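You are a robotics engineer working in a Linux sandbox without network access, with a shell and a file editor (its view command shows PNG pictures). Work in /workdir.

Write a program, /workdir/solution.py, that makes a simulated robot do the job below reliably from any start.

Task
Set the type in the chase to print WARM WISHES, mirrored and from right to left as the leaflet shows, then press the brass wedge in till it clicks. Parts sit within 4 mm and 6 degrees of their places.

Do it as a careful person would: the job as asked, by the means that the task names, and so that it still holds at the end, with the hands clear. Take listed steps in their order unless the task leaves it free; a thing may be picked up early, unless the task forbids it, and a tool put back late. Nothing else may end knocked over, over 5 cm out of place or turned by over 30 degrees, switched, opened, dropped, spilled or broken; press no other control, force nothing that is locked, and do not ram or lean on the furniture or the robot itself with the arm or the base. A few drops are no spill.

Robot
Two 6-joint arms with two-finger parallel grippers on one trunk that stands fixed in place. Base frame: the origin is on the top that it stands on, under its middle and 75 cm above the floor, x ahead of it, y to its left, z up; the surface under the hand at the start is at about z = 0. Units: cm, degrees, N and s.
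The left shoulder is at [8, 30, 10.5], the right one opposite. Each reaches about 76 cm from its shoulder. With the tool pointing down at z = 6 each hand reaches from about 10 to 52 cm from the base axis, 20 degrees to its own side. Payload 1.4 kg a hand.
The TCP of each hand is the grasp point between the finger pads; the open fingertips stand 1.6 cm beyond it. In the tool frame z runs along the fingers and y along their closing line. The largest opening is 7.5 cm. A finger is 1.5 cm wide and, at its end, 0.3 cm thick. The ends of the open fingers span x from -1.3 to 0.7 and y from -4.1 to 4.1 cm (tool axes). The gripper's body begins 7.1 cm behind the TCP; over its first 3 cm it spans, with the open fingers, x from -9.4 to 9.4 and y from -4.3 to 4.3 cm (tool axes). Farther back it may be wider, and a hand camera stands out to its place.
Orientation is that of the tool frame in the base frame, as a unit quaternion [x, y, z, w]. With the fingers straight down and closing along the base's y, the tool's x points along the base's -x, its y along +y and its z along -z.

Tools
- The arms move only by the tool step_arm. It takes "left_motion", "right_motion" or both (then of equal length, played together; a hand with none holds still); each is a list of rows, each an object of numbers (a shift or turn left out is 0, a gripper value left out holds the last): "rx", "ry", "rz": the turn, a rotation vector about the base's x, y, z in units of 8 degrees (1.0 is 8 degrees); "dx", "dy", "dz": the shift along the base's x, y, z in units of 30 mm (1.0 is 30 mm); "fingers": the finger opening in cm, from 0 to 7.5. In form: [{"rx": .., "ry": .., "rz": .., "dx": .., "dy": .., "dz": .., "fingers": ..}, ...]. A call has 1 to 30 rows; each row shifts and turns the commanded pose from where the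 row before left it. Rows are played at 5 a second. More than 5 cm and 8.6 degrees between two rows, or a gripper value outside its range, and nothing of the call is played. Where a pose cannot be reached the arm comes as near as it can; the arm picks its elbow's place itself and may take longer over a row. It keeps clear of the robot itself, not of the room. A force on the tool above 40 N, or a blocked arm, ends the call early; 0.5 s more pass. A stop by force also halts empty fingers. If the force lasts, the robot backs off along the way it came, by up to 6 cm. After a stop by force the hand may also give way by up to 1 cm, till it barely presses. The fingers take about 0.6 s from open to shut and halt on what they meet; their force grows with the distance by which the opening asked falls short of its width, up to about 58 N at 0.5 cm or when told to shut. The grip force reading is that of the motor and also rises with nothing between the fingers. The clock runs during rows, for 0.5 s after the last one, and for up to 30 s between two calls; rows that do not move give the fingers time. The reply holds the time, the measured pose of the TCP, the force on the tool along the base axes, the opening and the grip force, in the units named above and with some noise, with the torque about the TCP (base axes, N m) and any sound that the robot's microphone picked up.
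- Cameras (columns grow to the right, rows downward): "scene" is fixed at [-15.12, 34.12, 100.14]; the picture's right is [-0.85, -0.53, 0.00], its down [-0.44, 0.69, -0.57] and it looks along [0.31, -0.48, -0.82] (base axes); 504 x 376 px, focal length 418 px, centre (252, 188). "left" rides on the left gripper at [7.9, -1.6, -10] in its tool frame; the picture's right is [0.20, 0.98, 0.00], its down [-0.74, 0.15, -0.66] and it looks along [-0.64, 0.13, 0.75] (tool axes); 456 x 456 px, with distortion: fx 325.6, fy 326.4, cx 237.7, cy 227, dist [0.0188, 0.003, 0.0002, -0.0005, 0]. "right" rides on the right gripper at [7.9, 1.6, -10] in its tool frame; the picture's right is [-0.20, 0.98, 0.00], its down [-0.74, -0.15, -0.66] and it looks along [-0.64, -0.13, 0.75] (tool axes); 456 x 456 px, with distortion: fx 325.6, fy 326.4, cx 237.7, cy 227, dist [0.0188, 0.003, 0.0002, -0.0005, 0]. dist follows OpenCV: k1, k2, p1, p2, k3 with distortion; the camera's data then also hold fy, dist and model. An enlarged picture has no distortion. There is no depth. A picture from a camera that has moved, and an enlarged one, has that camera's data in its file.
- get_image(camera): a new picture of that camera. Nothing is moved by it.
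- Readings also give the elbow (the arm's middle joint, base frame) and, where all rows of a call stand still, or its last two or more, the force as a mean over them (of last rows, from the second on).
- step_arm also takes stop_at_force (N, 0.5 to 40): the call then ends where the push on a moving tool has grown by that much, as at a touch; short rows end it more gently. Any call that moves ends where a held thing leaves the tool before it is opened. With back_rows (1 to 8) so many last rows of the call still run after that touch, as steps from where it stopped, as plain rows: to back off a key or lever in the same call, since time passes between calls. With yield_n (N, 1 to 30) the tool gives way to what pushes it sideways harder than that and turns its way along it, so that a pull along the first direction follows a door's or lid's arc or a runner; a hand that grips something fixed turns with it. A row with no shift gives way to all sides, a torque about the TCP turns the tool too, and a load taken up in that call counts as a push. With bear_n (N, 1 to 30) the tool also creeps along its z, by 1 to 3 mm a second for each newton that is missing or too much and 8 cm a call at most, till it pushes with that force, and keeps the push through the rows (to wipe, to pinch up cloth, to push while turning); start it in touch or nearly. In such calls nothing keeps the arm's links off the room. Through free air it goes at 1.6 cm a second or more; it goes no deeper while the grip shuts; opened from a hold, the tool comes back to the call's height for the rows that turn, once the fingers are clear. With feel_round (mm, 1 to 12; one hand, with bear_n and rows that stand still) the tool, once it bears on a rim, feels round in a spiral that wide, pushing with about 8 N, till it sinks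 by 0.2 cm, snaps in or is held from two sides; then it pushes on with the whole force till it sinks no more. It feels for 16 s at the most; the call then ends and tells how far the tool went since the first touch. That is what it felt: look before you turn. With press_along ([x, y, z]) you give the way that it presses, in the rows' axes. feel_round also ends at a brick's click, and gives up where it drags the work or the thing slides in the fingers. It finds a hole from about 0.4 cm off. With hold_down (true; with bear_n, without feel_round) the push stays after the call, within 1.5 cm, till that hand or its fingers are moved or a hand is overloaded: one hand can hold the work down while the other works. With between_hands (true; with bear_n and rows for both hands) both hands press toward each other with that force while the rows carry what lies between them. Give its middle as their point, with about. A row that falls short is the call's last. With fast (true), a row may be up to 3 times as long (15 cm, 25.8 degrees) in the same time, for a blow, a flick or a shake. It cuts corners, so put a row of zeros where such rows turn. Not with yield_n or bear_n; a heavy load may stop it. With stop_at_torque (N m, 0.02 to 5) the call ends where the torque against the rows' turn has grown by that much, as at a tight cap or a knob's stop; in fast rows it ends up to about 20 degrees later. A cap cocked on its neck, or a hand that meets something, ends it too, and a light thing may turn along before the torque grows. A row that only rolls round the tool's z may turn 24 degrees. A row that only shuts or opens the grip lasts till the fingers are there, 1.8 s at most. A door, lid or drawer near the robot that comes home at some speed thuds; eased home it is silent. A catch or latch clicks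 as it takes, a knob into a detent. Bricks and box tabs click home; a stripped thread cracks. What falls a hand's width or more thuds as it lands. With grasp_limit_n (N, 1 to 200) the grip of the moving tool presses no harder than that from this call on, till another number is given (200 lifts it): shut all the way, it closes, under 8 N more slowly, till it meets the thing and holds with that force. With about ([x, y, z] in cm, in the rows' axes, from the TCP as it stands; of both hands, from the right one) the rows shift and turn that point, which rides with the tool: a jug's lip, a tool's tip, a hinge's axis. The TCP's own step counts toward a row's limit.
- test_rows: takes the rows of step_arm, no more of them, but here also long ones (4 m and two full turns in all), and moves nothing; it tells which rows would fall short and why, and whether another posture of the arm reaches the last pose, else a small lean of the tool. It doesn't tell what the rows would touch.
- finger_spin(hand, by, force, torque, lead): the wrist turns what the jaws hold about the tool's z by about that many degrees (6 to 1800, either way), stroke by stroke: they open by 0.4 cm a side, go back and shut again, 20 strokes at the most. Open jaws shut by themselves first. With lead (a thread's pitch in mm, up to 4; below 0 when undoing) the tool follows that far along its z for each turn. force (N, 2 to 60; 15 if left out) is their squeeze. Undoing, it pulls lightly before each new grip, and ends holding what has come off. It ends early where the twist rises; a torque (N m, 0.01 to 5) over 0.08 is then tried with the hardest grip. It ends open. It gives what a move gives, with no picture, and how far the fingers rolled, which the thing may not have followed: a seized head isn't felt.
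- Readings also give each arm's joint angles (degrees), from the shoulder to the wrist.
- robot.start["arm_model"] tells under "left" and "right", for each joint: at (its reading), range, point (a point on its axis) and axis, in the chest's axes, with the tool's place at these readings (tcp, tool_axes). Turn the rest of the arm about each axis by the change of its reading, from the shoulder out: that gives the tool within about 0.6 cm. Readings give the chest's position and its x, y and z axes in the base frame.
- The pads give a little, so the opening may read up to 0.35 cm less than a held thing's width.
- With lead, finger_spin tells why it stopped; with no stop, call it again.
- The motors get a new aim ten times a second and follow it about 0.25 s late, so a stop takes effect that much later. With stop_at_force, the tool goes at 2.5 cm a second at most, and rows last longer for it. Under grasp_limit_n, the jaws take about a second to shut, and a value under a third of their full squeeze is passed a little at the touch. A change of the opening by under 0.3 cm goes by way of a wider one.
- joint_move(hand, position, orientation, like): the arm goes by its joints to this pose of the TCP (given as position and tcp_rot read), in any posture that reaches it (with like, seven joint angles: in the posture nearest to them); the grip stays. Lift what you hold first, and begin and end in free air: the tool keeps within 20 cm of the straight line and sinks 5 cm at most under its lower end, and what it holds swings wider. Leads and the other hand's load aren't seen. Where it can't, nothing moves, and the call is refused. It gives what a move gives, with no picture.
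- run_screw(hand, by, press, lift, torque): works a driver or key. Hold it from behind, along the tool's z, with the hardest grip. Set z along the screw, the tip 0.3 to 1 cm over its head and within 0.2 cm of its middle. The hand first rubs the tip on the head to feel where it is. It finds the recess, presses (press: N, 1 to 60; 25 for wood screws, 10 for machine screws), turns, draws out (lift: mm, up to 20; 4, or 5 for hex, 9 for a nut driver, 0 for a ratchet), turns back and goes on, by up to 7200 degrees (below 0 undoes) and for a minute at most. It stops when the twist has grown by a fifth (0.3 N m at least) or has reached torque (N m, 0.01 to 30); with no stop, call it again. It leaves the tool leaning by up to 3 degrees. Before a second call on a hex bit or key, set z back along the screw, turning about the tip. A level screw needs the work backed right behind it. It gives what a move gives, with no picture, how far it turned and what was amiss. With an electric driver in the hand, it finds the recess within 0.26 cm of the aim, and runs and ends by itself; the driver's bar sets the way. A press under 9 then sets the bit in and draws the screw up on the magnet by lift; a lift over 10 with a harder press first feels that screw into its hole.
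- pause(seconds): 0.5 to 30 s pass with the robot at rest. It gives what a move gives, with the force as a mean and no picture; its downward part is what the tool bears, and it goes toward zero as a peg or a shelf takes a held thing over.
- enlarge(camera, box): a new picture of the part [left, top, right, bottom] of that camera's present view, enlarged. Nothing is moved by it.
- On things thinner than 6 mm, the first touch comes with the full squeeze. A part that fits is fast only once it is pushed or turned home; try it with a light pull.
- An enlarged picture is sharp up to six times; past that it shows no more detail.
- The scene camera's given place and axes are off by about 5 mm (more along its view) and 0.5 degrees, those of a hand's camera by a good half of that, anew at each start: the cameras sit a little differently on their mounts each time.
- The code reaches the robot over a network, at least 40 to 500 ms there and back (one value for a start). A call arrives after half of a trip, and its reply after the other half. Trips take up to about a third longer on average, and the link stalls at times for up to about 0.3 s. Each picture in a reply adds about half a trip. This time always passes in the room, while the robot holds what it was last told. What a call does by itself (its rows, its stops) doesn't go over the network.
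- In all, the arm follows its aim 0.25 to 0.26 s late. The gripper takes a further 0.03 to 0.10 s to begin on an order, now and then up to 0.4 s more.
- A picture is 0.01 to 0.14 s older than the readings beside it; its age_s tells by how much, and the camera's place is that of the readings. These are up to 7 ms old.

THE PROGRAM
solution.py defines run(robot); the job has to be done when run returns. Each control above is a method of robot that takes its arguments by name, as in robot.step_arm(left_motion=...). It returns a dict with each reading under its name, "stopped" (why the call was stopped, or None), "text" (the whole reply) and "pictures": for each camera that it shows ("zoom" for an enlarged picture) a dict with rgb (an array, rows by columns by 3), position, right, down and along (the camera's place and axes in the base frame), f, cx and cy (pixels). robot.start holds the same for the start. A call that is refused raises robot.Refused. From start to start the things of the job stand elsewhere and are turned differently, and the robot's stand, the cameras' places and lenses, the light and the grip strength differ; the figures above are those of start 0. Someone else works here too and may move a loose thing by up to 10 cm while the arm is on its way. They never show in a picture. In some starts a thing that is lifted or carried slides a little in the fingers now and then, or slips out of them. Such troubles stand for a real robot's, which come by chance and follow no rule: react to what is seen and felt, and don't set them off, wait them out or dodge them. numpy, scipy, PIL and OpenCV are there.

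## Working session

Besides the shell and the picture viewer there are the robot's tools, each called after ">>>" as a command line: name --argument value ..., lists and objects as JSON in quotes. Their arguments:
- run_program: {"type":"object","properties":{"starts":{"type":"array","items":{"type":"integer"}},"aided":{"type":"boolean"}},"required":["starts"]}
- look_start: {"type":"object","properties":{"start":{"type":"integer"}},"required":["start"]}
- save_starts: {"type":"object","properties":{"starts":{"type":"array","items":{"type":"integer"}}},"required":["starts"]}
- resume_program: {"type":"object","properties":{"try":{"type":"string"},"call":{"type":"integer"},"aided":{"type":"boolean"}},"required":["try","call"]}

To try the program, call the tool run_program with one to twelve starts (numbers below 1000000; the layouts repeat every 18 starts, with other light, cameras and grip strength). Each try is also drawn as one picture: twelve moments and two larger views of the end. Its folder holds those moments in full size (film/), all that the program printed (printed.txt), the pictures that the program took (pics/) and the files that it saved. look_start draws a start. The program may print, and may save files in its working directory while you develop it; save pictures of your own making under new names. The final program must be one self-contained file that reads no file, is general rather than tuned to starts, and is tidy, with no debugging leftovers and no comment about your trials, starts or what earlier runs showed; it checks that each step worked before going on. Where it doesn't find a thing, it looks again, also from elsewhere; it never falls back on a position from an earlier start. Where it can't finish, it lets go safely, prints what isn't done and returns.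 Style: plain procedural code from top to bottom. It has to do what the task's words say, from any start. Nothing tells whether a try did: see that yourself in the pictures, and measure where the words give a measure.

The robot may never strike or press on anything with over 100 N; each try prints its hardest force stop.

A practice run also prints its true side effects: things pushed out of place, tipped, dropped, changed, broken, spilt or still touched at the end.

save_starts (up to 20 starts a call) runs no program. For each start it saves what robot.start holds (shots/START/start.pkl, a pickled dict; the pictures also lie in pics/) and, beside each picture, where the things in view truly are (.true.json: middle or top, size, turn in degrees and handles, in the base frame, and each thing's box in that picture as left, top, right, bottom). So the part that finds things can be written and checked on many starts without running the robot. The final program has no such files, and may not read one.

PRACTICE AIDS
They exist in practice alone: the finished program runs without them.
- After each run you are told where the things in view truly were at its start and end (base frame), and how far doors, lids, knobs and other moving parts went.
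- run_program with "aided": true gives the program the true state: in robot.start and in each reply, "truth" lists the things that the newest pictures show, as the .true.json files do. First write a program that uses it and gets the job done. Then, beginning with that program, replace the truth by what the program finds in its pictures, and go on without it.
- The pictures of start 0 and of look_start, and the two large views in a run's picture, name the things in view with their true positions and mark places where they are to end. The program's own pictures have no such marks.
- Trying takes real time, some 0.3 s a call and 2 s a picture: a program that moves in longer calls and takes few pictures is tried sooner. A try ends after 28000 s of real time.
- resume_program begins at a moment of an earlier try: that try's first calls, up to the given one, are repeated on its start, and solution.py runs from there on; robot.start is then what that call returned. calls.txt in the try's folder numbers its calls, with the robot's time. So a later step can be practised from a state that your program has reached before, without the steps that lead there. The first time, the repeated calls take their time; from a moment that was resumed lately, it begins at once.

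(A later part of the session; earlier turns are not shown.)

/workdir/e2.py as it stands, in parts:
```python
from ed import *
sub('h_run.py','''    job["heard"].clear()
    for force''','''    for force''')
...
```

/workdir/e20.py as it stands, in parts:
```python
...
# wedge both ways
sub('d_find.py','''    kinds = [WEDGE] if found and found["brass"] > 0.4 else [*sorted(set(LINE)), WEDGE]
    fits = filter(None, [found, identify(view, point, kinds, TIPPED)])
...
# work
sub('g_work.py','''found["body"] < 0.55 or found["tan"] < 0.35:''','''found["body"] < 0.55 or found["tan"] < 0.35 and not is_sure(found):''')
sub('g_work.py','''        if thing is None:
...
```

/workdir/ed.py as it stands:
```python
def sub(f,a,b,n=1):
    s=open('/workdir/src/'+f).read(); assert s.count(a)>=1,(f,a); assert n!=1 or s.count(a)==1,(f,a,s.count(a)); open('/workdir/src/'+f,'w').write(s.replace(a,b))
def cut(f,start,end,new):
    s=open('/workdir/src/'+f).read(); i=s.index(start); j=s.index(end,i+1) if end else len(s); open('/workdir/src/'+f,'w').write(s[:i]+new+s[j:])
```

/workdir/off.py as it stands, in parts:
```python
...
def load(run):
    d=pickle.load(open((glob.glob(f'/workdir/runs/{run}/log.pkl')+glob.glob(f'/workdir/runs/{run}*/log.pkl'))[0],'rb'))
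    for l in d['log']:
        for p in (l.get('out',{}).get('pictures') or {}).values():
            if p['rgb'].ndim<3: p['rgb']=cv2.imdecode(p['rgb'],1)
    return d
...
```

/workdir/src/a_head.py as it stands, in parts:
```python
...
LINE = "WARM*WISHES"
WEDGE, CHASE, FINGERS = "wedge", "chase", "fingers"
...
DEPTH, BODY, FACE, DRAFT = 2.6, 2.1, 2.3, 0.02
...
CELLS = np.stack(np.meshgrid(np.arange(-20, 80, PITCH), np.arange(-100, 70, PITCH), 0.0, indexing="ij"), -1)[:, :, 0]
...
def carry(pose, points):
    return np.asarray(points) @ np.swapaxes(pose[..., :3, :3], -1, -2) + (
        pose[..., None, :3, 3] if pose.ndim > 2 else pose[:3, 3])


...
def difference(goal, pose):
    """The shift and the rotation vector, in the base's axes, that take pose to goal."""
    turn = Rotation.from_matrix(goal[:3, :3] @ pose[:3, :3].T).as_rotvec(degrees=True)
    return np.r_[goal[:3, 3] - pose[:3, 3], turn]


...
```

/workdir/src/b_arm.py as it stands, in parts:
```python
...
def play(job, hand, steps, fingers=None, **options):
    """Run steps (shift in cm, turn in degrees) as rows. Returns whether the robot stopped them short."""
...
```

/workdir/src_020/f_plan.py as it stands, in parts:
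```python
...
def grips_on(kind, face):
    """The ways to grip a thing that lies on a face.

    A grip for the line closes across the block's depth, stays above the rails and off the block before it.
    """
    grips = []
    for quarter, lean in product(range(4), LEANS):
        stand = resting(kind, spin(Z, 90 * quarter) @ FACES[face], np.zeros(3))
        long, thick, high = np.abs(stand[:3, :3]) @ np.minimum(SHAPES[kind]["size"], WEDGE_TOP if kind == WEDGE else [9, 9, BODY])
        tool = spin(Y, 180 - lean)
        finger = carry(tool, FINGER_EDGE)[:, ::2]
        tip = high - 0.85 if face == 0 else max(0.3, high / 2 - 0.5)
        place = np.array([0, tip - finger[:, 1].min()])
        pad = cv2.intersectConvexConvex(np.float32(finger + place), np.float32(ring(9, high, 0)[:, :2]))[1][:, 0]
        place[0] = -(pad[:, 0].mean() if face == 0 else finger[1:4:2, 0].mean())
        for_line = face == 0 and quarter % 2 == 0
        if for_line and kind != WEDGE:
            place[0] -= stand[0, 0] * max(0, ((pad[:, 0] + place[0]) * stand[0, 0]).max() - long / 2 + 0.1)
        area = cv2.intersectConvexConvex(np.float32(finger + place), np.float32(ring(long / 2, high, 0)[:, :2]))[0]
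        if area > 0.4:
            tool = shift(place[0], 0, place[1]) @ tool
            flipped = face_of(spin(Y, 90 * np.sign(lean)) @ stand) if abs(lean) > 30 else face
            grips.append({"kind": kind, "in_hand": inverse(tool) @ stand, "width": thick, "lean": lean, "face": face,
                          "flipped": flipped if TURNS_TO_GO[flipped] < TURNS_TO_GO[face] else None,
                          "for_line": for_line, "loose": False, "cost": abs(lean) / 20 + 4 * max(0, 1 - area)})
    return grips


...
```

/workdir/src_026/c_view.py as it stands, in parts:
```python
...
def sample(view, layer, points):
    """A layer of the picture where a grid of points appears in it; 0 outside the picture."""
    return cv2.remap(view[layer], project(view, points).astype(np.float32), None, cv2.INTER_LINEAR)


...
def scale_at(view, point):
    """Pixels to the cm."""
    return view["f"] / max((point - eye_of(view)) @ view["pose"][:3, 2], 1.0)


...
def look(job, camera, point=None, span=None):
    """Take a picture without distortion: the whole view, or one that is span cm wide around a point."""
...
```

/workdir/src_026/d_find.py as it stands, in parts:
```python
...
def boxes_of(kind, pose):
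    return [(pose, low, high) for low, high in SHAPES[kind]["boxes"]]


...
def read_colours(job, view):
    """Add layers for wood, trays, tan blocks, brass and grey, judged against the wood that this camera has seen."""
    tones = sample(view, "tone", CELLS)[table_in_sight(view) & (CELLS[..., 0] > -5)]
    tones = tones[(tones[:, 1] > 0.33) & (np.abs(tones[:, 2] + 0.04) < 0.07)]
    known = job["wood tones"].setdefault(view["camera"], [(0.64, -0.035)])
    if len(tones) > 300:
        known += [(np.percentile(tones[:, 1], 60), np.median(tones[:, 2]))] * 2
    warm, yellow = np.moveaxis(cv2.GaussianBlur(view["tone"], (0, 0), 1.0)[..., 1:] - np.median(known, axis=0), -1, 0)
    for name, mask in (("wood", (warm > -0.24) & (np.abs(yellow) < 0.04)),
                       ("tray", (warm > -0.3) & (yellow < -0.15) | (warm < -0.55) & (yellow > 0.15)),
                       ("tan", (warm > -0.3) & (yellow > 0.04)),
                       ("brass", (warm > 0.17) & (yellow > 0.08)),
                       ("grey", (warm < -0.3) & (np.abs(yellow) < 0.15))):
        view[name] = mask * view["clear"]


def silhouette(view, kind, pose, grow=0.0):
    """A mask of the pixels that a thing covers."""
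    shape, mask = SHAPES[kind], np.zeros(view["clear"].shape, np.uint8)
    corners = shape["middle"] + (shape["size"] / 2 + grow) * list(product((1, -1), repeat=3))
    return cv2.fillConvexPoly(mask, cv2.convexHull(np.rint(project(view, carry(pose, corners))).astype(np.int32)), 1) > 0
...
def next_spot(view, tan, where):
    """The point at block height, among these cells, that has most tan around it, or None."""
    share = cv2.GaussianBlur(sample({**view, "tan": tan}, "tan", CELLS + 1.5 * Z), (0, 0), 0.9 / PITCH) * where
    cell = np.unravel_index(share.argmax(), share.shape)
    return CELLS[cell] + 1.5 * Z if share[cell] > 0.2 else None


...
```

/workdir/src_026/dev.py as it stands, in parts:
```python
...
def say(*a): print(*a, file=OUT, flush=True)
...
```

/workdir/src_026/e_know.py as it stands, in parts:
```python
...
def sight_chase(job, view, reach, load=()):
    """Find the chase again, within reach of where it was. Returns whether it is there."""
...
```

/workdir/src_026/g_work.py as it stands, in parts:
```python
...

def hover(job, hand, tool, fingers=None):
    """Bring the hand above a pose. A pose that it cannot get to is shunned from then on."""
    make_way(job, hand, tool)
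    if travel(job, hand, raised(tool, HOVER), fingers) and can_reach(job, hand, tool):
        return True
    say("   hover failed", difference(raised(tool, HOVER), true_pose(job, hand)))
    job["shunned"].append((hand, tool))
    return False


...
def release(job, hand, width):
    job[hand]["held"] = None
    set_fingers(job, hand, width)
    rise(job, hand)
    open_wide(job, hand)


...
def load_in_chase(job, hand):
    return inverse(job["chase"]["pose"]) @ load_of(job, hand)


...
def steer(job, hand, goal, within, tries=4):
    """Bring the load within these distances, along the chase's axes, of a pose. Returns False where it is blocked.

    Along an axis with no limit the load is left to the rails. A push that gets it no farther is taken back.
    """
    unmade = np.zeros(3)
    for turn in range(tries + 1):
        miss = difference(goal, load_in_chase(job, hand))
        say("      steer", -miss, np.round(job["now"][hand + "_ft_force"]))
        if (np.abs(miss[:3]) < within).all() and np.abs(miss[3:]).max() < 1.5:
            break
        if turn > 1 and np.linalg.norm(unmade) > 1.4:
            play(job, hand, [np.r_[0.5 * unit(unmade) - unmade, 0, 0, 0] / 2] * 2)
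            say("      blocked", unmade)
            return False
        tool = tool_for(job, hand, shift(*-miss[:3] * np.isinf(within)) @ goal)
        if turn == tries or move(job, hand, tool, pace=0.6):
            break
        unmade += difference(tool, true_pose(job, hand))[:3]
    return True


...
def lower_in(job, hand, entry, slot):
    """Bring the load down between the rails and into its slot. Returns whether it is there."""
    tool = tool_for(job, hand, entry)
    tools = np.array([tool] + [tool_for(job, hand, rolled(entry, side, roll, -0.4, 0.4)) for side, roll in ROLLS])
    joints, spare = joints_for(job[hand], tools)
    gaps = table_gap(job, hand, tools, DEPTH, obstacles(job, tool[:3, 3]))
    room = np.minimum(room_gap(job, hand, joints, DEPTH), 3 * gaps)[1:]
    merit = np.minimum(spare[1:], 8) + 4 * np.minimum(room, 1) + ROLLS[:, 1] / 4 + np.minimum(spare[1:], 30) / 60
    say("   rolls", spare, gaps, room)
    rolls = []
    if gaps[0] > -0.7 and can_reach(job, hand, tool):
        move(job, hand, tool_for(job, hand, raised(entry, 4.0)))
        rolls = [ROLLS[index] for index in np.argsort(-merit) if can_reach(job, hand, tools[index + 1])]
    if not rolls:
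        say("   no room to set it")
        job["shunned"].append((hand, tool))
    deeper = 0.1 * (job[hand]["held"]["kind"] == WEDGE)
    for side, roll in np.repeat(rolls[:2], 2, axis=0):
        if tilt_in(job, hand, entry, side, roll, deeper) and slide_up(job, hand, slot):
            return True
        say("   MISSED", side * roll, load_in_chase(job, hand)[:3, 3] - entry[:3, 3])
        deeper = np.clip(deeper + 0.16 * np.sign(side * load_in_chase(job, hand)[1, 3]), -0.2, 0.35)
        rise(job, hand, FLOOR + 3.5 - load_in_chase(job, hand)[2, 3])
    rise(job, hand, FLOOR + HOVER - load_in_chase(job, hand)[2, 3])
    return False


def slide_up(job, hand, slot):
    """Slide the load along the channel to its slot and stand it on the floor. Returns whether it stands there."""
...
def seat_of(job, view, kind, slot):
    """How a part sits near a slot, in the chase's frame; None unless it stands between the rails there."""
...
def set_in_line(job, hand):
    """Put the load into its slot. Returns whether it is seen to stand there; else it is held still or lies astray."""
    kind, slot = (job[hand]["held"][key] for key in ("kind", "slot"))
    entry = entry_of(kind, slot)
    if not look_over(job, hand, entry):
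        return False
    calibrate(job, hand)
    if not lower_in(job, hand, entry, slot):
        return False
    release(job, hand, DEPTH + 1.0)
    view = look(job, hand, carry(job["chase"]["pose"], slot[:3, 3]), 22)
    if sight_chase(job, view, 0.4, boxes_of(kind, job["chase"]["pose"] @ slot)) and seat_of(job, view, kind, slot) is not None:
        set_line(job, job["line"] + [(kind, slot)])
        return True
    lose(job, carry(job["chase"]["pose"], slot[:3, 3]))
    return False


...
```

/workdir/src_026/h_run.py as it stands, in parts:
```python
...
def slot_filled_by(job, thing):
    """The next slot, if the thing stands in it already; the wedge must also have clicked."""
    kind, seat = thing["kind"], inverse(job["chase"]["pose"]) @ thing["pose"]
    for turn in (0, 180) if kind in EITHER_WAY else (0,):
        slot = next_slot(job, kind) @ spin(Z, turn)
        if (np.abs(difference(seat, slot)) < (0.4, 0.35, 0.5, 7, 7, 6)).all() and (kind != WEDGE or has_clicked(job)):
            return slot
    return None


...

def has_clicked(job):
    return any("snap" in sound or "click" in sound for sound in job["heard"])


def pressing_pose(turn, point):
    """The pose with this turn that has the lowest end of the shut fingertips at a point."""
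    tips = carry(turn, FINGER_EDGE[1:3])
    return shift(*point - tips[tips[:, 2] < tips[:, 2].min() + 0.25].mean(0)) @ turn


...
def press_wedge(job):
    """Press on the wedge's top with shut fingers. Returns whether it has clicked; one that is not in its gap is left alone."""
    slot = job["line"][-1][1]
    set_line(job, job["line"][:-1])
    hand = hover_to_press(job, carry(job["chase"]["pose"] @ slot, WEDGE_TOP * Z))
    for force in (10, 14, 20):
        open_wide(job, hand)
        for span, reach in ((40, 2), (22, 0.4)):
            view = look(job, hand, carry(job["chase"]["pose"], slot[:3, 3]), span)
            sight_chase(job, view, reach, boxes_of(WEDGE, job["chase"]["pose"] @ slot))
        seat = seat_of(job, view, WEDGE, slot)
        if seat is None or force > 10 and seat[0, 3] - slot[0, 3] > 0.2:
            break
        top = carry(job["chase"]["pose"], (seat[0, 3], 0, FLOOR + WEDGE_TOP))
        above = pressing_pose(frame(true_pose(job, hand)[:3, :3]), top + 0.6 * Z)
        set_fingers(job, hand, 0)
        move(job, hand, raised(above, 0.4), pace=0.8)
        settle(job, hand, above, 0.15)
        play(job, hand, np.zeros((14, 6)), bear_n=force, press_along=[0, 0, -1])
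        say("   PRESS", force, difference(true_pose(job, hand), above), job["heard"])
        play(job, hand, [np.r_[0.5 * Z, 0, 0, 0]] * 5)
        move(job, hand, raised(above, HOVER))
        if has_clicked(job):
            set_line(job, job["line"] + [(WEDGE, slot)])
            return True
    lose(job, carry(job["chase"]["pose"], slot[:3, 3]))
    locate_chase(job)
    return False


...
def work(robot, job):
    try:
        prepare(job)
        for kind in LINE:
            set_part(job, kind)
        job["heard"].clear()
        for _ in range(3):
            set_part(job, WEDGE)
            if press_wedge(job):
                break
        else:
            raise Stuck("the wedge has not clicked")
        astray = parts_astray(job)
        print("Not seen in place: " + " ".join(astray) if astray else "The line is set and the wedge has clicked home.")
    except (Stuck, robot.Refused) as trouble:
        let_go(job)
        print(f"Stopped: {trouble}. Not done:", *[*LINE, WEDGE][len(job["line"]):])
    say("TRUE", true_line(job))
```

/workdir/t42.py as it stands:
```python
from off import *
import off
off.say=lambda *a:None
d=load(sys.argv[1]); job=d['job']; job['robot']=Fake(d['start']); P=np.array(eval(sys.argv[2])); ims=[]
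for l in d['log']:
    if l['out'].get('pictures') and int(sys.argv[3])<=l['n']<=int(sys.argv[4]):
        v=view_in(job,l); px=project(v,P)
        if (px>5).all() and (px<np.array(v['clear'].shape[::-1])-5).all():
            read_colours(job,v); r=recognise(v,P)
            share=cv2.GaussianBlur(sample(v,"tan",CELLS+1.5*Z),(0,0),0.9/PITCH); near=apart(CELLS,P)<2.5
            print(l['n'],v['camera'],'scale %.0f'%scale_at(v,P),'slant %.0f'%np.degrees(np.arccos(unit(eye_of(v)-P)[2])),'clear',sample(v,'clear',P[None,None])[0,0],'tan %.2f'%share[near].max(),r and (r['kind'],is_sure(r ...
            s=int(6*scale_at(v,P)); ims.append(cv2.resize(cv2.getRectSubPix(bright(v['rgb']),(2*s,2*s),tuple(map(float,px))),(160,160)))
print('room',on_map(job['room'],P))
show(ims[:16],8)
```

```bash
cd /workdir && cat > e1.py <<'EOF'
from ed import *
sub('d_find.py','''        view[name] = mask * view["clear"]
''','''        view[name] = mask * view["clear"]
    on_tray = CELLS[sample(view, "tray", CELLS) > 0.5]
    if len(on_tray):
        kernel = np.ones((int(2.2 * scale_at(view, on_tray.mean(0))) * 2 + 1,) * 2)
        enclosed = cv2.morphologyEx(cv2.medianBlur(view["tray"], 5), cv2.MORPH_CLOSE, kernel, borderValue=0)
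        view["tan"] = np.maximum(view["tan"], enclosed * view["clear"] * ((warm > -0.3) & (yellow > -0.06)))
''')
sub('d_find.py','''judged against the wood that this camera has seen."""''','''judged against the wood that this camera has seen.

    A tray tints the blocks in it, so whatever looks like wood within a tray counts as tan.
    """''')
sub('d_find.py','share[cell] > 0.2 else','share[cell] > 0.17 else')
EOF
python e1.py;  python t42.py 026_start57 "[37.9,-44.6,1.6]" 0 172 | cut -c1-60; awk '/===== wedge/{f=1} f' runs/026_start5/out.txt | grep -vE "steer|follow|way round|rolls|sight wedge|TRUE|at \[|closed" | sed 's/out of reach, approached as far as the arm can://; s/step_arm None//; s/ink 0.00//' | tr -s ' ' | cut -c1-120 | awk '/search|unsure/{n++; if(n>3) next} {print}' | sed -n '1,3p;14,62p'
```

```text
3 scene scale 4 slant 47 clear 1.0 tan 0.53 ('H', np.False_,
5 scene scale 9 slant 47 clear 1.0 tan 0.77 ('H', np.True_, 
7 scene scale 9 slant 47 clear 1.0 tan 0.77 ('H', np.True_, 
8 scene scale 10 slant 47 clear 1.0 tan 0.76 ('H', np.True_,
168 scene scale 10 slant 47 clear 1.0 tan 0.64 ('H', np.True
170 right scale 9 slant 60 clear 1.0 tan 0.77 ('H', np.True_
171 scene scale 11 slant 47 clear 1.0 tan 0.76 ('H', np.True
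room 11.0
===== wedge 743 right 0 cam -1.0 face 3 [25.96 -9.11 1.94] (array([ 31.5, -11.4]), 3) 955
 pick failed
===== wedge 759 right -24 cam 1.0 face 0 [26.57 -9.09 1.68] True 979
 load sight 0.68 body 0.86 score 5.11 [-0.13 -0.05 -0.13 -0.28 -1.88 -0.28] False
 put [ 0.05 0.02 0.08 0.1 -0.27 0.19] [ 0. -0. 0.]
===== wedge 833 right -31 cam -1.0 face 3 [ 27.35 -11.06 1.18] (array([27.19, -4.68]), 0) 1096
 load sight 0.59 body 0.78 score 3.04 [ 0.18 -0.02 0.08 -0.27 -0.16 0.15] False
 put [-0.19 -0.24 -0.3 -0.67 0.87 -0.07] [-0. -1. -2.]
===== wedge 854 right -12 cam 1.0 face 0 [27.25 -4.64 1.91] True 1128
 load sight 0.54 body 0.86 score 4.38 [ 0.09 0. 0.04 -0.37 -1.09 -0.61] False
 chase 2 sight 0.65 body 0.63 ink 0.52 score 16.39 [-0.26 0.34 0.65 1.23 1.25 0.03]
 load sight 0.54 body 0.83 score 4.02 [ 0.09 -0.04 0.11 -0.09 1.01 0.02] False
 chase 0.25 sight 0.33 body 0.66 ink 0.38 score 8.58 [ 0.07 0.13 -0.05 -0.22 0.29 0.07]
 load sight 0.53 body 0.84 score 4.05 [ 0.07 -0.02 0. 0.19 -1.84 -0.24] False
 chase 0.25 sight 0.36 body 0.52 ink 0.61 score 2.39 [ 0.16 -0.11 -0.43 0.42 0.77 -0.28]
 chase 0.5 sight 0.37 body 0.54 ink 0.62 score 3.74 [ 0.13 -0.08 -0.55 0.83 1.54 -0.19]
 led [ 0.06 0.04 0.63 -0.6 -5.49 0.05] [ 5. -0. 0.]
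 load sight 0.54 body 0.75 score 3.17 [ 0.03 -0.05 0.08 0.14 -0.2 -0.1 ] False
 chase 0.2 sight 0.34 body 0.56 ink 0.66 score 4.76 [-0.03 -0.09 -0.05 0.14 0.27 -0.22]
 final [ 0.13 -0.05 0.1 0.03 -0.66 0.21] [2. 0. 6.]
 chase 0.4 sight 0.72 body 0.63 ink 0.78 score 23.07 [-0.39 0.06 0.2 -0.26 1.35 -0.15]
 seat sight 0.80 body 0.69 score 3.48 [-0.18 -0.07 0.15 -0.95 0.64 -0.81]
 set failed
 search [ 18.5 -30.5 0. ]
 examine wedge [ 17.02 -29.66 1.65] 5.063427402654882 11.135129958044482
===== wedge 906 right -12 cam 1.0 face 3 [ 17.96 -29.51 2.89] (array([29.89, -8.2 ]), 3) 1197
 pick failed
 chase 3 sight 0.77 body 0.61 ink 0.70 score 19.77 [-0.02 0.03 -0.16 0.19 1.54 0.16]
===== wedge 920 right -24 cam 1.0 face 0 [ 17.69 -29.51 2.79] True 1218
 load sight 0.53 body 0.84 score 4.04 [ 0.08 0.05 0.22 -0.51 4.67 -0.3 ] True
 chase 2 sight 0.49 body 0.64 ink 0.81 score 15.46 [-0.19 0.01 0.11 0.45 1.31 0.32]
 load sight 0.53 body 0.84 score 4.13 [ 0.04 0. -0.03 0.08 0.1 0.56] False
 chase 0.25 sight 0.35 body 0.56 ink 0.69 score 5.54 [ 0.11 0.24 -0.39 -0.11 0.23 0.32]
 load sight 0.54 body 0.84 score 4.20 [-0.01 -0.02 0.05 -0.2 1.34 -0.33] False
 chase 0.25 sight 0.34 body 0.51 ink 0.73 score 3.56 [ 0.04 -0.27 0.2 -0.01 0.06 -0.34]
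 chase 0.5 sight 0.35 body 0.52 ink 0.71 score 3.61 [ 0.02 -0.29 0.02 -0.08 1.18 -0.41]
 led [-0.06 0.27 0.83 1.32 1.91 1.54] [ 3. 3. 15.]
 MISSED -17.0 [-0.06 0.27 0.83]
 load sight 0.53 body 0.88 score 4.50 [ 0.02 0. -0.02 -0.05 0.05 0.39] False
 chase 0.25 sight 0.33 body 0.57 ink 0.69 score 5.77 [-0.07 0.28 -0.11 -0.23 -0.1 0.44]
 load sight 0.54 body 0.80 score 3.75 [ 0. -0.02 -0.08 0.26 -0.72 -0.34] False
 chase 0.25 sight 0.35 body 0.58 ink 0.60 score 4.83 [ 0.13 -0.18 0.02 0.46 0.12 -0.25]
 led [-0.01 0.05 0.3 -0.12 -0.42 1.05] [2. 0. 2.]
 load sight 0.53 body 0.72 score 2.71 [-0.08 -0.04 -0.02 0.25 -0.61 0.15] False
 chase 0.2 sight 0.35 body 0.51 ink 0.63 score 2.41 [-0.17 0.04 0.2 -0.2 0.44 0.2 ]
 chase 0.4 sight 0.36 body 0.55 ink 0.64 score 4.08 [-0.2 0.04 0.07 -0.55 1.37 0.25]
 load sight 0.53 body 0.79 score 3.46 [ 0.05 0.01 -0.05 0.06 0.08 -0.46] False
 chase 0.2 sight 0.35 body 0.55 ink 0.70 score 4.92 [-0.03 -0.01 -0.03 -0.03 0.32 0.01]
 # 975 ['heard: snap']
 final [ 0.08 -0.02 -0.1 0.08 -0.5 -0.01] [-3. 1. 2.]
 chase 0.4 sight 0.66 body 0.63 ink 0.74 score 20.89 [-0.12 -0.06 0.16 -0.02 -0.65 -0.43]
 seat sight 1.00 body 0.70 score 3.89 [-0.1 -0.07 0.13 -1.82 -0.58 -0.54]
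```

```bash
cd /workdir && cat > e1.py <<'EOF'
from ed import *
cut('h_run.py','def has_clicked','def pressing_pose','')
sub('g_work.py','def hover(job','''def has_clicked(job):
    return len(job["line"]) >= len(LINE) and any("snap" in sound or "click" in sound for sound in job["heard"])


def bear_down(job, hand, force):
    play(job, hand, np.zeros((14, 6)), bear_n=force, press_along=[0, 0, -1])


def hover(job''')
sub('h_run.py','play(job, hand, np.zeros((14, 6)), bear_n=force, press_along=[0, 0, -1])','bear_down(job, hand, force)')
sub('g_work.py','''        if (np.abs(miss[:3]) < within).all() and np.abs(miss[3:]).max() < 1.5:
''','''        if (np.abs(miss[:3]) < within).all() and np.abs(miss[3:]).max() < 1.5 or has_clicked(job):
''')
sub('g_work.py','and slide_up(job, hand, slot):','and slide_up(job, hand, slot) or has_clicked(job):')
sub('g_work.py','''    release(job, hand, DEPTH + 1.0)
    view = look(job, hand, carry(job["chase"]["pose"], slot[:3, 3]), 22)
    if sight_chase(job, view, 0.4, boxes_of(kind, job["chase"]["pose"] @ slot)) and seat_of(job, view, kind, slot) is not None:
''','''    if kind == WEDGE and not has_clicked(job):
        bear_down(job, hand, 10)
        say("   HELD PRESS", difference(load_in_chase(job, hand), slot), np.round(job["now"][hand + "_ft_force"]), job["heard"])
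    release(job, hand, DEPTH + 1.0)
    view = look(job, hand, carry(job["chase"]["pose"], slot[:3, 3]), 22)
    found = sight_chase(job, view, 0.4, boxes_of(kind, job["chase"]["pose"] @ slot))
    if found and seat_of(job, view, kind, slot) is not None or has_clicked(job):
''')
sub('h_run.py','''    """The next slot, if the thing stands in it already; the wedge must also have clicked."""''','''    """The next slot, if a block stands in it already."""''')
sub('h_run.py',' and (kind != WEDGE or has_clicked(job)):',' and kind != WEDGE:')
sub('h_run.py','if press_wedge(job):','if has_clicked(job) or press_wedge(job):')
EOF
python e1.py; sh mk.sh; cat ov.py | head -20; python - <<'EOF'
import pickle,numpy as np
np.set_printoptions(precision=2,suppress=True)
d=pickle.load(open('/workdir/runs/026_start5/log.pkl','rb'))
for f in d['fits']:
    if f['kind']=='chase' and 35<f['n']<85 and f['res']: print(f['n'],f['spread'][0],'%.2f %.1f'%(f['res']['body'],f['res']['score']),f['res']['pose'][:3,3])
EOF
```

```text
from off import *
d=load(sys.argv[1]); job=job_of(d['start']); L={l['n']:l for l in d['log']}
for h in HANDS: job[h]=d['job'][h]
ns=sorted({f['n'] for f in d['fits']})
if len(sys.argv)<3: print([(n,''.join(sorted({f['kind'][0] for f in d['fits'] if f['n']==n}))) for n in ns]); sys.exit()
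ims=[]; k=float(sys.argv[4]) if len(sys.argv)>4 else 1
for n in eval(sys.argv[2]):
    set_line(job,[l for m,l in d['lines'] if m<n][-1]); v=view_in(job,L[n]); im=bright(v['rgb'],k); F=[f for f in d['fits'] if f['n']==n and f['res']]
    for kind in {f['kind'] for f in F}:
        f=max([f for f in F if f['kind']==kind],key=lambda f:f['res']['score']); v['pose']=f['cam']
        draw(im,v if kind==CHASE else {**v,'clear':np.ones_like(v['clear'])},kind,f['res']['pose'],(255,0,0) if kind==CHASE else (0,255,0),k,f['others'])
    cv2.putText(im,str(n),(3,24),0,.9,(255,255,0),2); ims.append(im)
show(ims,int(sys.argv[3]))
51 0.45 0.74 14.7 [ 18.   -18.65   0.11]
51 0.45 0.74 15.0 [ 18.01 -18.66   0.08]
51 0.45 0.76 15.8 [ 17.97 -18.7   -0.27]
51 0.45 0.75 15.4 [ 17.98 -18.65   0.09]
59 0.25 0.59 6.3 [ 18.14 -18.3   -0.13]
71 0.25 0.67 10.1 [ 18.11 -17.96   0.01]
76 0.2 0.70 10.7 [ 17.93 -17.94  -0.02]
80 0.2 0.71 11.2 [ 17.86 -17.93  -0.03]
84 0.2 0.69 10.2 [ 17.85 -17.94  -0.03]
```

```bash
cd /workdir && ls && wc -l src/*.py prog.py && cat mk.sh && cat prog.py && cat src/dev.py && cat src/h_run.py
```

```text
a.txt
b.txt
cal.pkl
cmp.py
e1.py
e2.py
e20.py
e21.py
e22.py
ed.py
edge0.py
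ex.py
kin.py
lst.py
mk.sh
mont.py
mp.py
ms.py
off.py
out.txt
ov.py
pics
prog.py
prog_line.py
prog_main.py
runs
shots
sm.sh
sol_016.py
solution.py
src
src_019
src_020
src_026
start0
t1.pkl
t1.py
t10.py
t11.py
t12.py
t13.py
t14.py
t15.py
t16.py
t16_0.pkl
t16_1.pkl
t17.py
t18.py
t19.py
t2.py
t20.py
t20_0.pkl
t20_1.pkl
t21.py
t22.py
t23.py
t24.py
t25.py
t26.py
t27.py
t28.py
t3.py
t30.py
t31.py
t32.py
t33.py
t34.py
t35.py
t36.py
t37.py
t38.py
t4.pkl
t4.py
t40.py
t41.py
t42.py
t43.py
t5.py
t6.py
t7.py
t8.py
t9.py
t9_0.pkl
t9_1.pkl
t9a.txt
t9b.txt
   146 src/a_head.py
   332 src/b_arm.py
   122 src/c_view.py
   377 src/d_find.py
    54 src/dev.py
   366 src/e_know.py
   199 src/f_plan.py
   321 src/g_work.py
   177 src/h_run.py
     5 prog.py
  2099 total
cat src/[a-z]_*.py src/dev.py prog.py > solution.py; python -c "import ast;ast.parse(open('solution.py').read())"
def run(robot):
    robot=Spy(robot); t0=time.time(); job=new_job(robot)
    try: work(robot,job)
    except Exception as e: say(traceback.format_exc()); print('CRASH',repr(e))
    dump(robot,job={k:v for k,v in job.items() if k not in('robot',)}); print(round(time.time()-t0))

# ======== development only
import pickle, time, traceback, sys
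np.set_printoptions(precision=2, suppress=True, linewidth=200)
LOG = []
OUT = open('out.txt', 'w')
def say(*a): print(*a, file=OUT, flush=True)
class Spy:
    def __init__(s, r): s.r = r; s.start = r.start; s.Refused = r.Refused; s.n = 0; s.last = r.start; s.truth = r.start.get('truth')
    def __getattr__(s, name):
        def call(**k):
            out = getattr(s.r, name)(**k); s.n += 1
            if out.get('pictures'): s.truth = out.get('truth')
            if 'clock' in out and 'right_position' in out: s.last = out
            LOG.append(dict(n=s.n, call=name, args=k, out=out, read={a: b for a, b in s.last.items() if a != 'pictures'}))
            if out.get('stopped') or name != 'test_rows' and any(w in out['text'] for w in ('reach', 'heard', 'short')):
                say('   #', s.n, name, out.get('stopped'), [l for l in out['text'].split('\n') if any(w in l for w in ('reach', 'heard', 'short'))])
            return out
        return call
def dump(robot, **k):
    for l in LOG:
        for p in (l['out'].get('pictures') or {}).values(): p['rgb'] = cv2.imencode('.jpg', p['rgb'], [cv2.IMWRITE_JPEG_QUALITY, 96, cv2.IMWRITE_JPEG_SAMPLING_FACTOR, cv2.IMWRITE_JPEG_SAMPLING_FACTOR_444])[1]
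    pickle.dump(dict(start=robot.start, log=LOG, fits=FITS, lines=LINES, **k), open('log.pkl', 'wb'))
def truth(job, name=None):
    t = job['robot'].truth or []
    t = t['things'] if isinstance(t, dict) else t
    return [x for x in t if name is None or name in x['name']]
def kind_of(name):
    if name.startswith('letter'): return name.split()[1].upper()
    return {'snowflake block':'*','brass wedge':WEDGE,'type chase':CHASE}.get(name)
def true_line(job):
    c = truth(job, 'chase')
    if not c: return 'no truth'
    c = c[0]; inv = inverse(shift(*c['centre']) @ spin(Z, c['yaw']) @ shift(z=-0.9)); out = f"chase {c['centre']} {c['yaw']}: "
    for x in truth(job):
        p = carry(inv, np.array(x['centre'])); k = kind_of(x['name'])
        if k and k != CHASE and abs(p[0]) < 13 and abs(p[1]) < 4: out += f" {k}({p[0]:.1f},{p[1]:.1f},{p[2]:.1f},y{(x['yaw']-c['yaw']+180)%360-180:.0f},t{x['tilt']})"
    return out
FITS = []
_fit = fit
def fit(view, kind, pose, spread, axes, others=(), faint=0.04):
    r = _fit(view, kind, pose, spread, axes, others, faint)
    if sys._getframe(1).f_code.co_name.startswith(('sight','seat')) or sys._getframe(2).f_code.co_name.startswith('sight'):
        inv = inverse(view['pose'])
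        FITS.append(dict(n=max(l['n'] for l in LOG if l['out'].get('pictures')), kind=kind, cam=view['pose'], prior=pose, spread=spread, axes=axes, others=others, res=r and {k: v for k, v in r.items() if k != 'view'}))
    return r
def f2(found, keys=('sight','body','ink','score')): return found and ' '.join('%s %.2f' % (k, found[k]) for k in keys)
_set_line = set_line
LINES = []
def set_line(job, line): LINES.append((len(LOG), line)); _set_line(job, line)

def true_turn(job, kind, pose):
    c=[x for x in truth(job) if kind_of(x['name'])==kind and apart(np.array(x['centre']),pose[:3,3])<2.5]
    return c and 'true %d tilt %s'%((c[0]['yaw']-heading(pose)+90)%360-90, c[0]['tilt'])
# ---------------------------------------------------------------- the job

def prepare(job):
    """Learn the cameras' mounts, the table and the chase."""
    for hand in HANDS:
        for _ in range(3):
            if calibrate_lens(job, hand):
                break
            say("lens failed", hand)
            move(job, hand, shift(-3, 0, 1) @ true_pose(job, hand))
    survey(job)
    say("chase", job["chase"] and job["chase"]["pose"][:3, 3], "".join(t["kind"][0] if t["sure"] else "?" for t in job["things"]))
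    locate_chase(job)


def recover(job, hand):
    """Open a hand that has lost its part, and look where the part fell."""
    place = true_pose(job, hand)[:3, 3] * (X + Y)
    say("   SLIPPED", place)
    job[hand]["held"] = None
    rise(job, hand, max(0.0, 10 - true_pose(job, hand)[2, 3]))
    open_wide(job, hand)
    lose(job, place)
    inspect(job, place, distance=24, span=24)


def handle(job, thing, grip, put):
    """Take a thing and set it into the line, or put it down in a pose. Returns whether it is in the line."""
    hand, place = grip["hand"], place_of(thing)
    if not pick(job, thing, grip):
        say("   pick failed")
        still = [other for other in job["things"] if other["kind"] == thing["kind"] and apart(place_of(other), place) < 4]
        examine(job, still[0]) if still else lose(job, place)
    elif put is not None:
        put_down(job, hand, put) or set_aside(job, hand)
    elif set_in_line(job, hand):
        return True
    else:
        say("   set failed")
        if job[hand]["held"]:
            set_aside(job, hand)
        locate_chase(job, [hand])
    return False


def slot_filled_by(job, thing):
    """The next slot, if a block stands in it already."""
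    kind, seat = thing["kind"], inverse(job["chase"]["pose"]) @ thing["pose"]
    for turn in (0, 180) if kind in EITHER_WAY else (0,):
        slot = next_slot(job, kind) @ spin(Z, turn)
        if (np.abs(difference(seat, slot)) < (0.4, 0.35, 0.5, 7, 7, 6)).all() and kind != WEDGE:
            return slot
    return None


def set_part(job, kind):
    """Bring the next part into the line."""
    job["lost at"] = None
    for _ in range(24):
        thing = locate(job, kind)
        slot = slot_filled_by(job, thing)
        if slot is not None:
            say("   in its slot already")
            forget(job, thing)
            set_line(job, job["line"] + [(kind, slot)])
            return
        plan = plan_move(job, thing)
        if plan is None:
            say("   no plan", kind, place_of(thing))
            if not search(job, place_of(thing), 16):
                examine(job, thing)
            continue
        say("=====", kind, job["robot"].n, plan[0]["hand"], int(plan[0]["lean"]), "LOOSE" * plan[0]["loose"], "cam", np.sign(plan[0]["in_hand"][0, 0]), "face", face_of(thing["pose"]), place_of(thing), plan[1] is None or (plan[1][:2, 3], face_of(plan[1])), round(job["now"]["clock"]))
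        try:
            if handle(job, thing, *plan):
                say("TRUE", true_line(job))
                return
        except Slipped:
            recover(job, plan[0]["hand"])
    raise Stuck(f"part {kind} would not go into the line")


def pressing_pose(turn, point):
    """The pose with this turn that has the lowest end of the shut fingertips at a point."""
    tips = carry(turn, FINGER_EDGE[1:3])
    return shift(*point - tips[tips[:, 2] < tips[:, 2].min() + 0.25].mean(0)) @ turn


def hover_to_press(job, top):
    """Bring a hand over the wedge's top, with its fingers as near to upright as can be. Returns that hand."""
    yaws, leans = np.array(list(product(range(0, 360, 30), (0, 8, -8, 16, -16, 26, -26, 38)))).T
    tools = np.array([pressing_pose(spin(Z, yaw) @ spin(Y, 180 - lean), top) for yaw, lean in zip(yaws, leans)])
    costs = np.array([reach_cost(job, hand, tools, 1.0, obstacles(job, top)) + np.abs(leans) / 5
                      + np.abs(joints_for(job[hand], tools)[0] - true_joints(job, hand)).max(1) / 100 for hand in HANDS])
    for side, index in zip(*np.unravel_index(np.argsort(costs, axis=None)[:8], costs.shape)):
        if costs[side, index] < np.inf and hover(job, HANDS[side], tools[index]):
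            say("   press with", HANDS[side], yaws[index], leans[index], costs[side, index])
            return HANDS[side]
    raise Stuck("no hand gets above the wedge")


def press_wedge(job):
    """Press on the wedge's top with shut fingers. Returns whether it has clicked; one that is not in its gap is left alone."""
    slot = job["line"][-1][1]
    set_line(job, job["line"][:-1])
    hand = hover_to_press(job, carry(job["chase"]["pose"] @ slot, WEDGE_TOP * Z))
    for force in (10, 14, 20):
        open_wide(job, hand)
        for span, reach in ((40, 2), (22, 0.4)):
            view = look(job, hand, carry(job["chase"]["pose"], slot[:3, 3]), span)
            sight_chase(job, view, reach, boxes_of(WEDGE, job["chase"]["pose"] @ slot))
        seat = seat_of(job, view, WEDGE, slot)
        if seat is None or force > 10 and seat[0, 3] - slot[0, 3] > 0.2:
            break
        top = carry(job["chase"]["pose"], (seat[0, 3], 0, FLOOR + WEDGE_TOP))
        above = pressing_pose(frame(true_pose(job, hand)[:3, :3]), top + 0.6 * Z)
        set_fingers(job, hand, 0)
        move(job, hand, raised(above, 0.4), pace=0.8)
        settle(job, hand, above, 0.15)
        bear_down(job, hand, force)
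        say("   PRESS", force, difference(true_pose(job, hand), above), job["heard"])
        play(job, hand, [np.r_[0.5 * Z, 0, 0, 0]] * 5)
        move(job, hand, raised(above, HOVER))
        if has_clicked(job):
            set_line(job, job["line"] + [(WEDGE, slot)])
            return True
    lose(job, carry(job["chase"]["pose"], slot[:3, 3]))
    locate_chase(job)
    return False


def parts_astray(job):
    """Look along the finished line, twice where need be. Returns the kinds of the parts that are not seen in their slots."""
    line, unseen = job["line"], set(range(len(job["line"])))
    for slant, first in product((15, 30), (8, 4, 0)):
        group = unseen & set(range(first, first + 4))
        point = carry(job["chase"]["pose"], line[first + 2][1][:3, 3])
        hand = group and aim(job, HANDS, point, 22, slant=slant)
        view = hand and look(job, hand, point, 24)
        if view and sight_chase(job, view, 2):
            for index in group:
                set_line(job, line[:index] + line[index + 1:])
                if seat_of(job, view, *line[index]) is not None:
                    unseen.remove(index)
            set_line(job, line)
    return [line[index][0] for index in sorted(unseen)]


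def let_go(job):
    """Lower whatever is held until it rests, let go of it and lift the hands."""
    for hand in HANDS:
        if job[hand]["held"]:
            height = load_of(job, hand)[2, 3]
            job[hand]["held"] = None
            move(job, hand, raised(true_pose(job, hand), -height), pace=0.5, stop_at_force=10)
            set_fingers(job, hand, min(opening(job, hand) + 1.5, WIDE_OPEN))
        rise(job, hand, max(0.0, 10 - true_pose(job, hand)[2, 3]))


def work(robot, job):
    try:
        prepare(job)
        for kind in LINE:
            set_part(job, kind)
        job["heard"].clear()
        for _ in range(3):
            set_part(job, WEDGE)
            if has_clicked(job) or press_wedge(job):
                break
        else:
            raise Stuck("the wedge has not clicked")
        astray = parts_astray(job)
        print("Not seen in place: " + " ".join(astray) if astray else "The line is set and the wedge has clicked home.")
    except (Stuck, robot.Refused) as trouble:
        let_go(job)
        print(f"Stopped: {trouble}. Not done:", *[*LINE, WEDGE][len(job["line"]):])
    say("TRUE", true_line(job))
```

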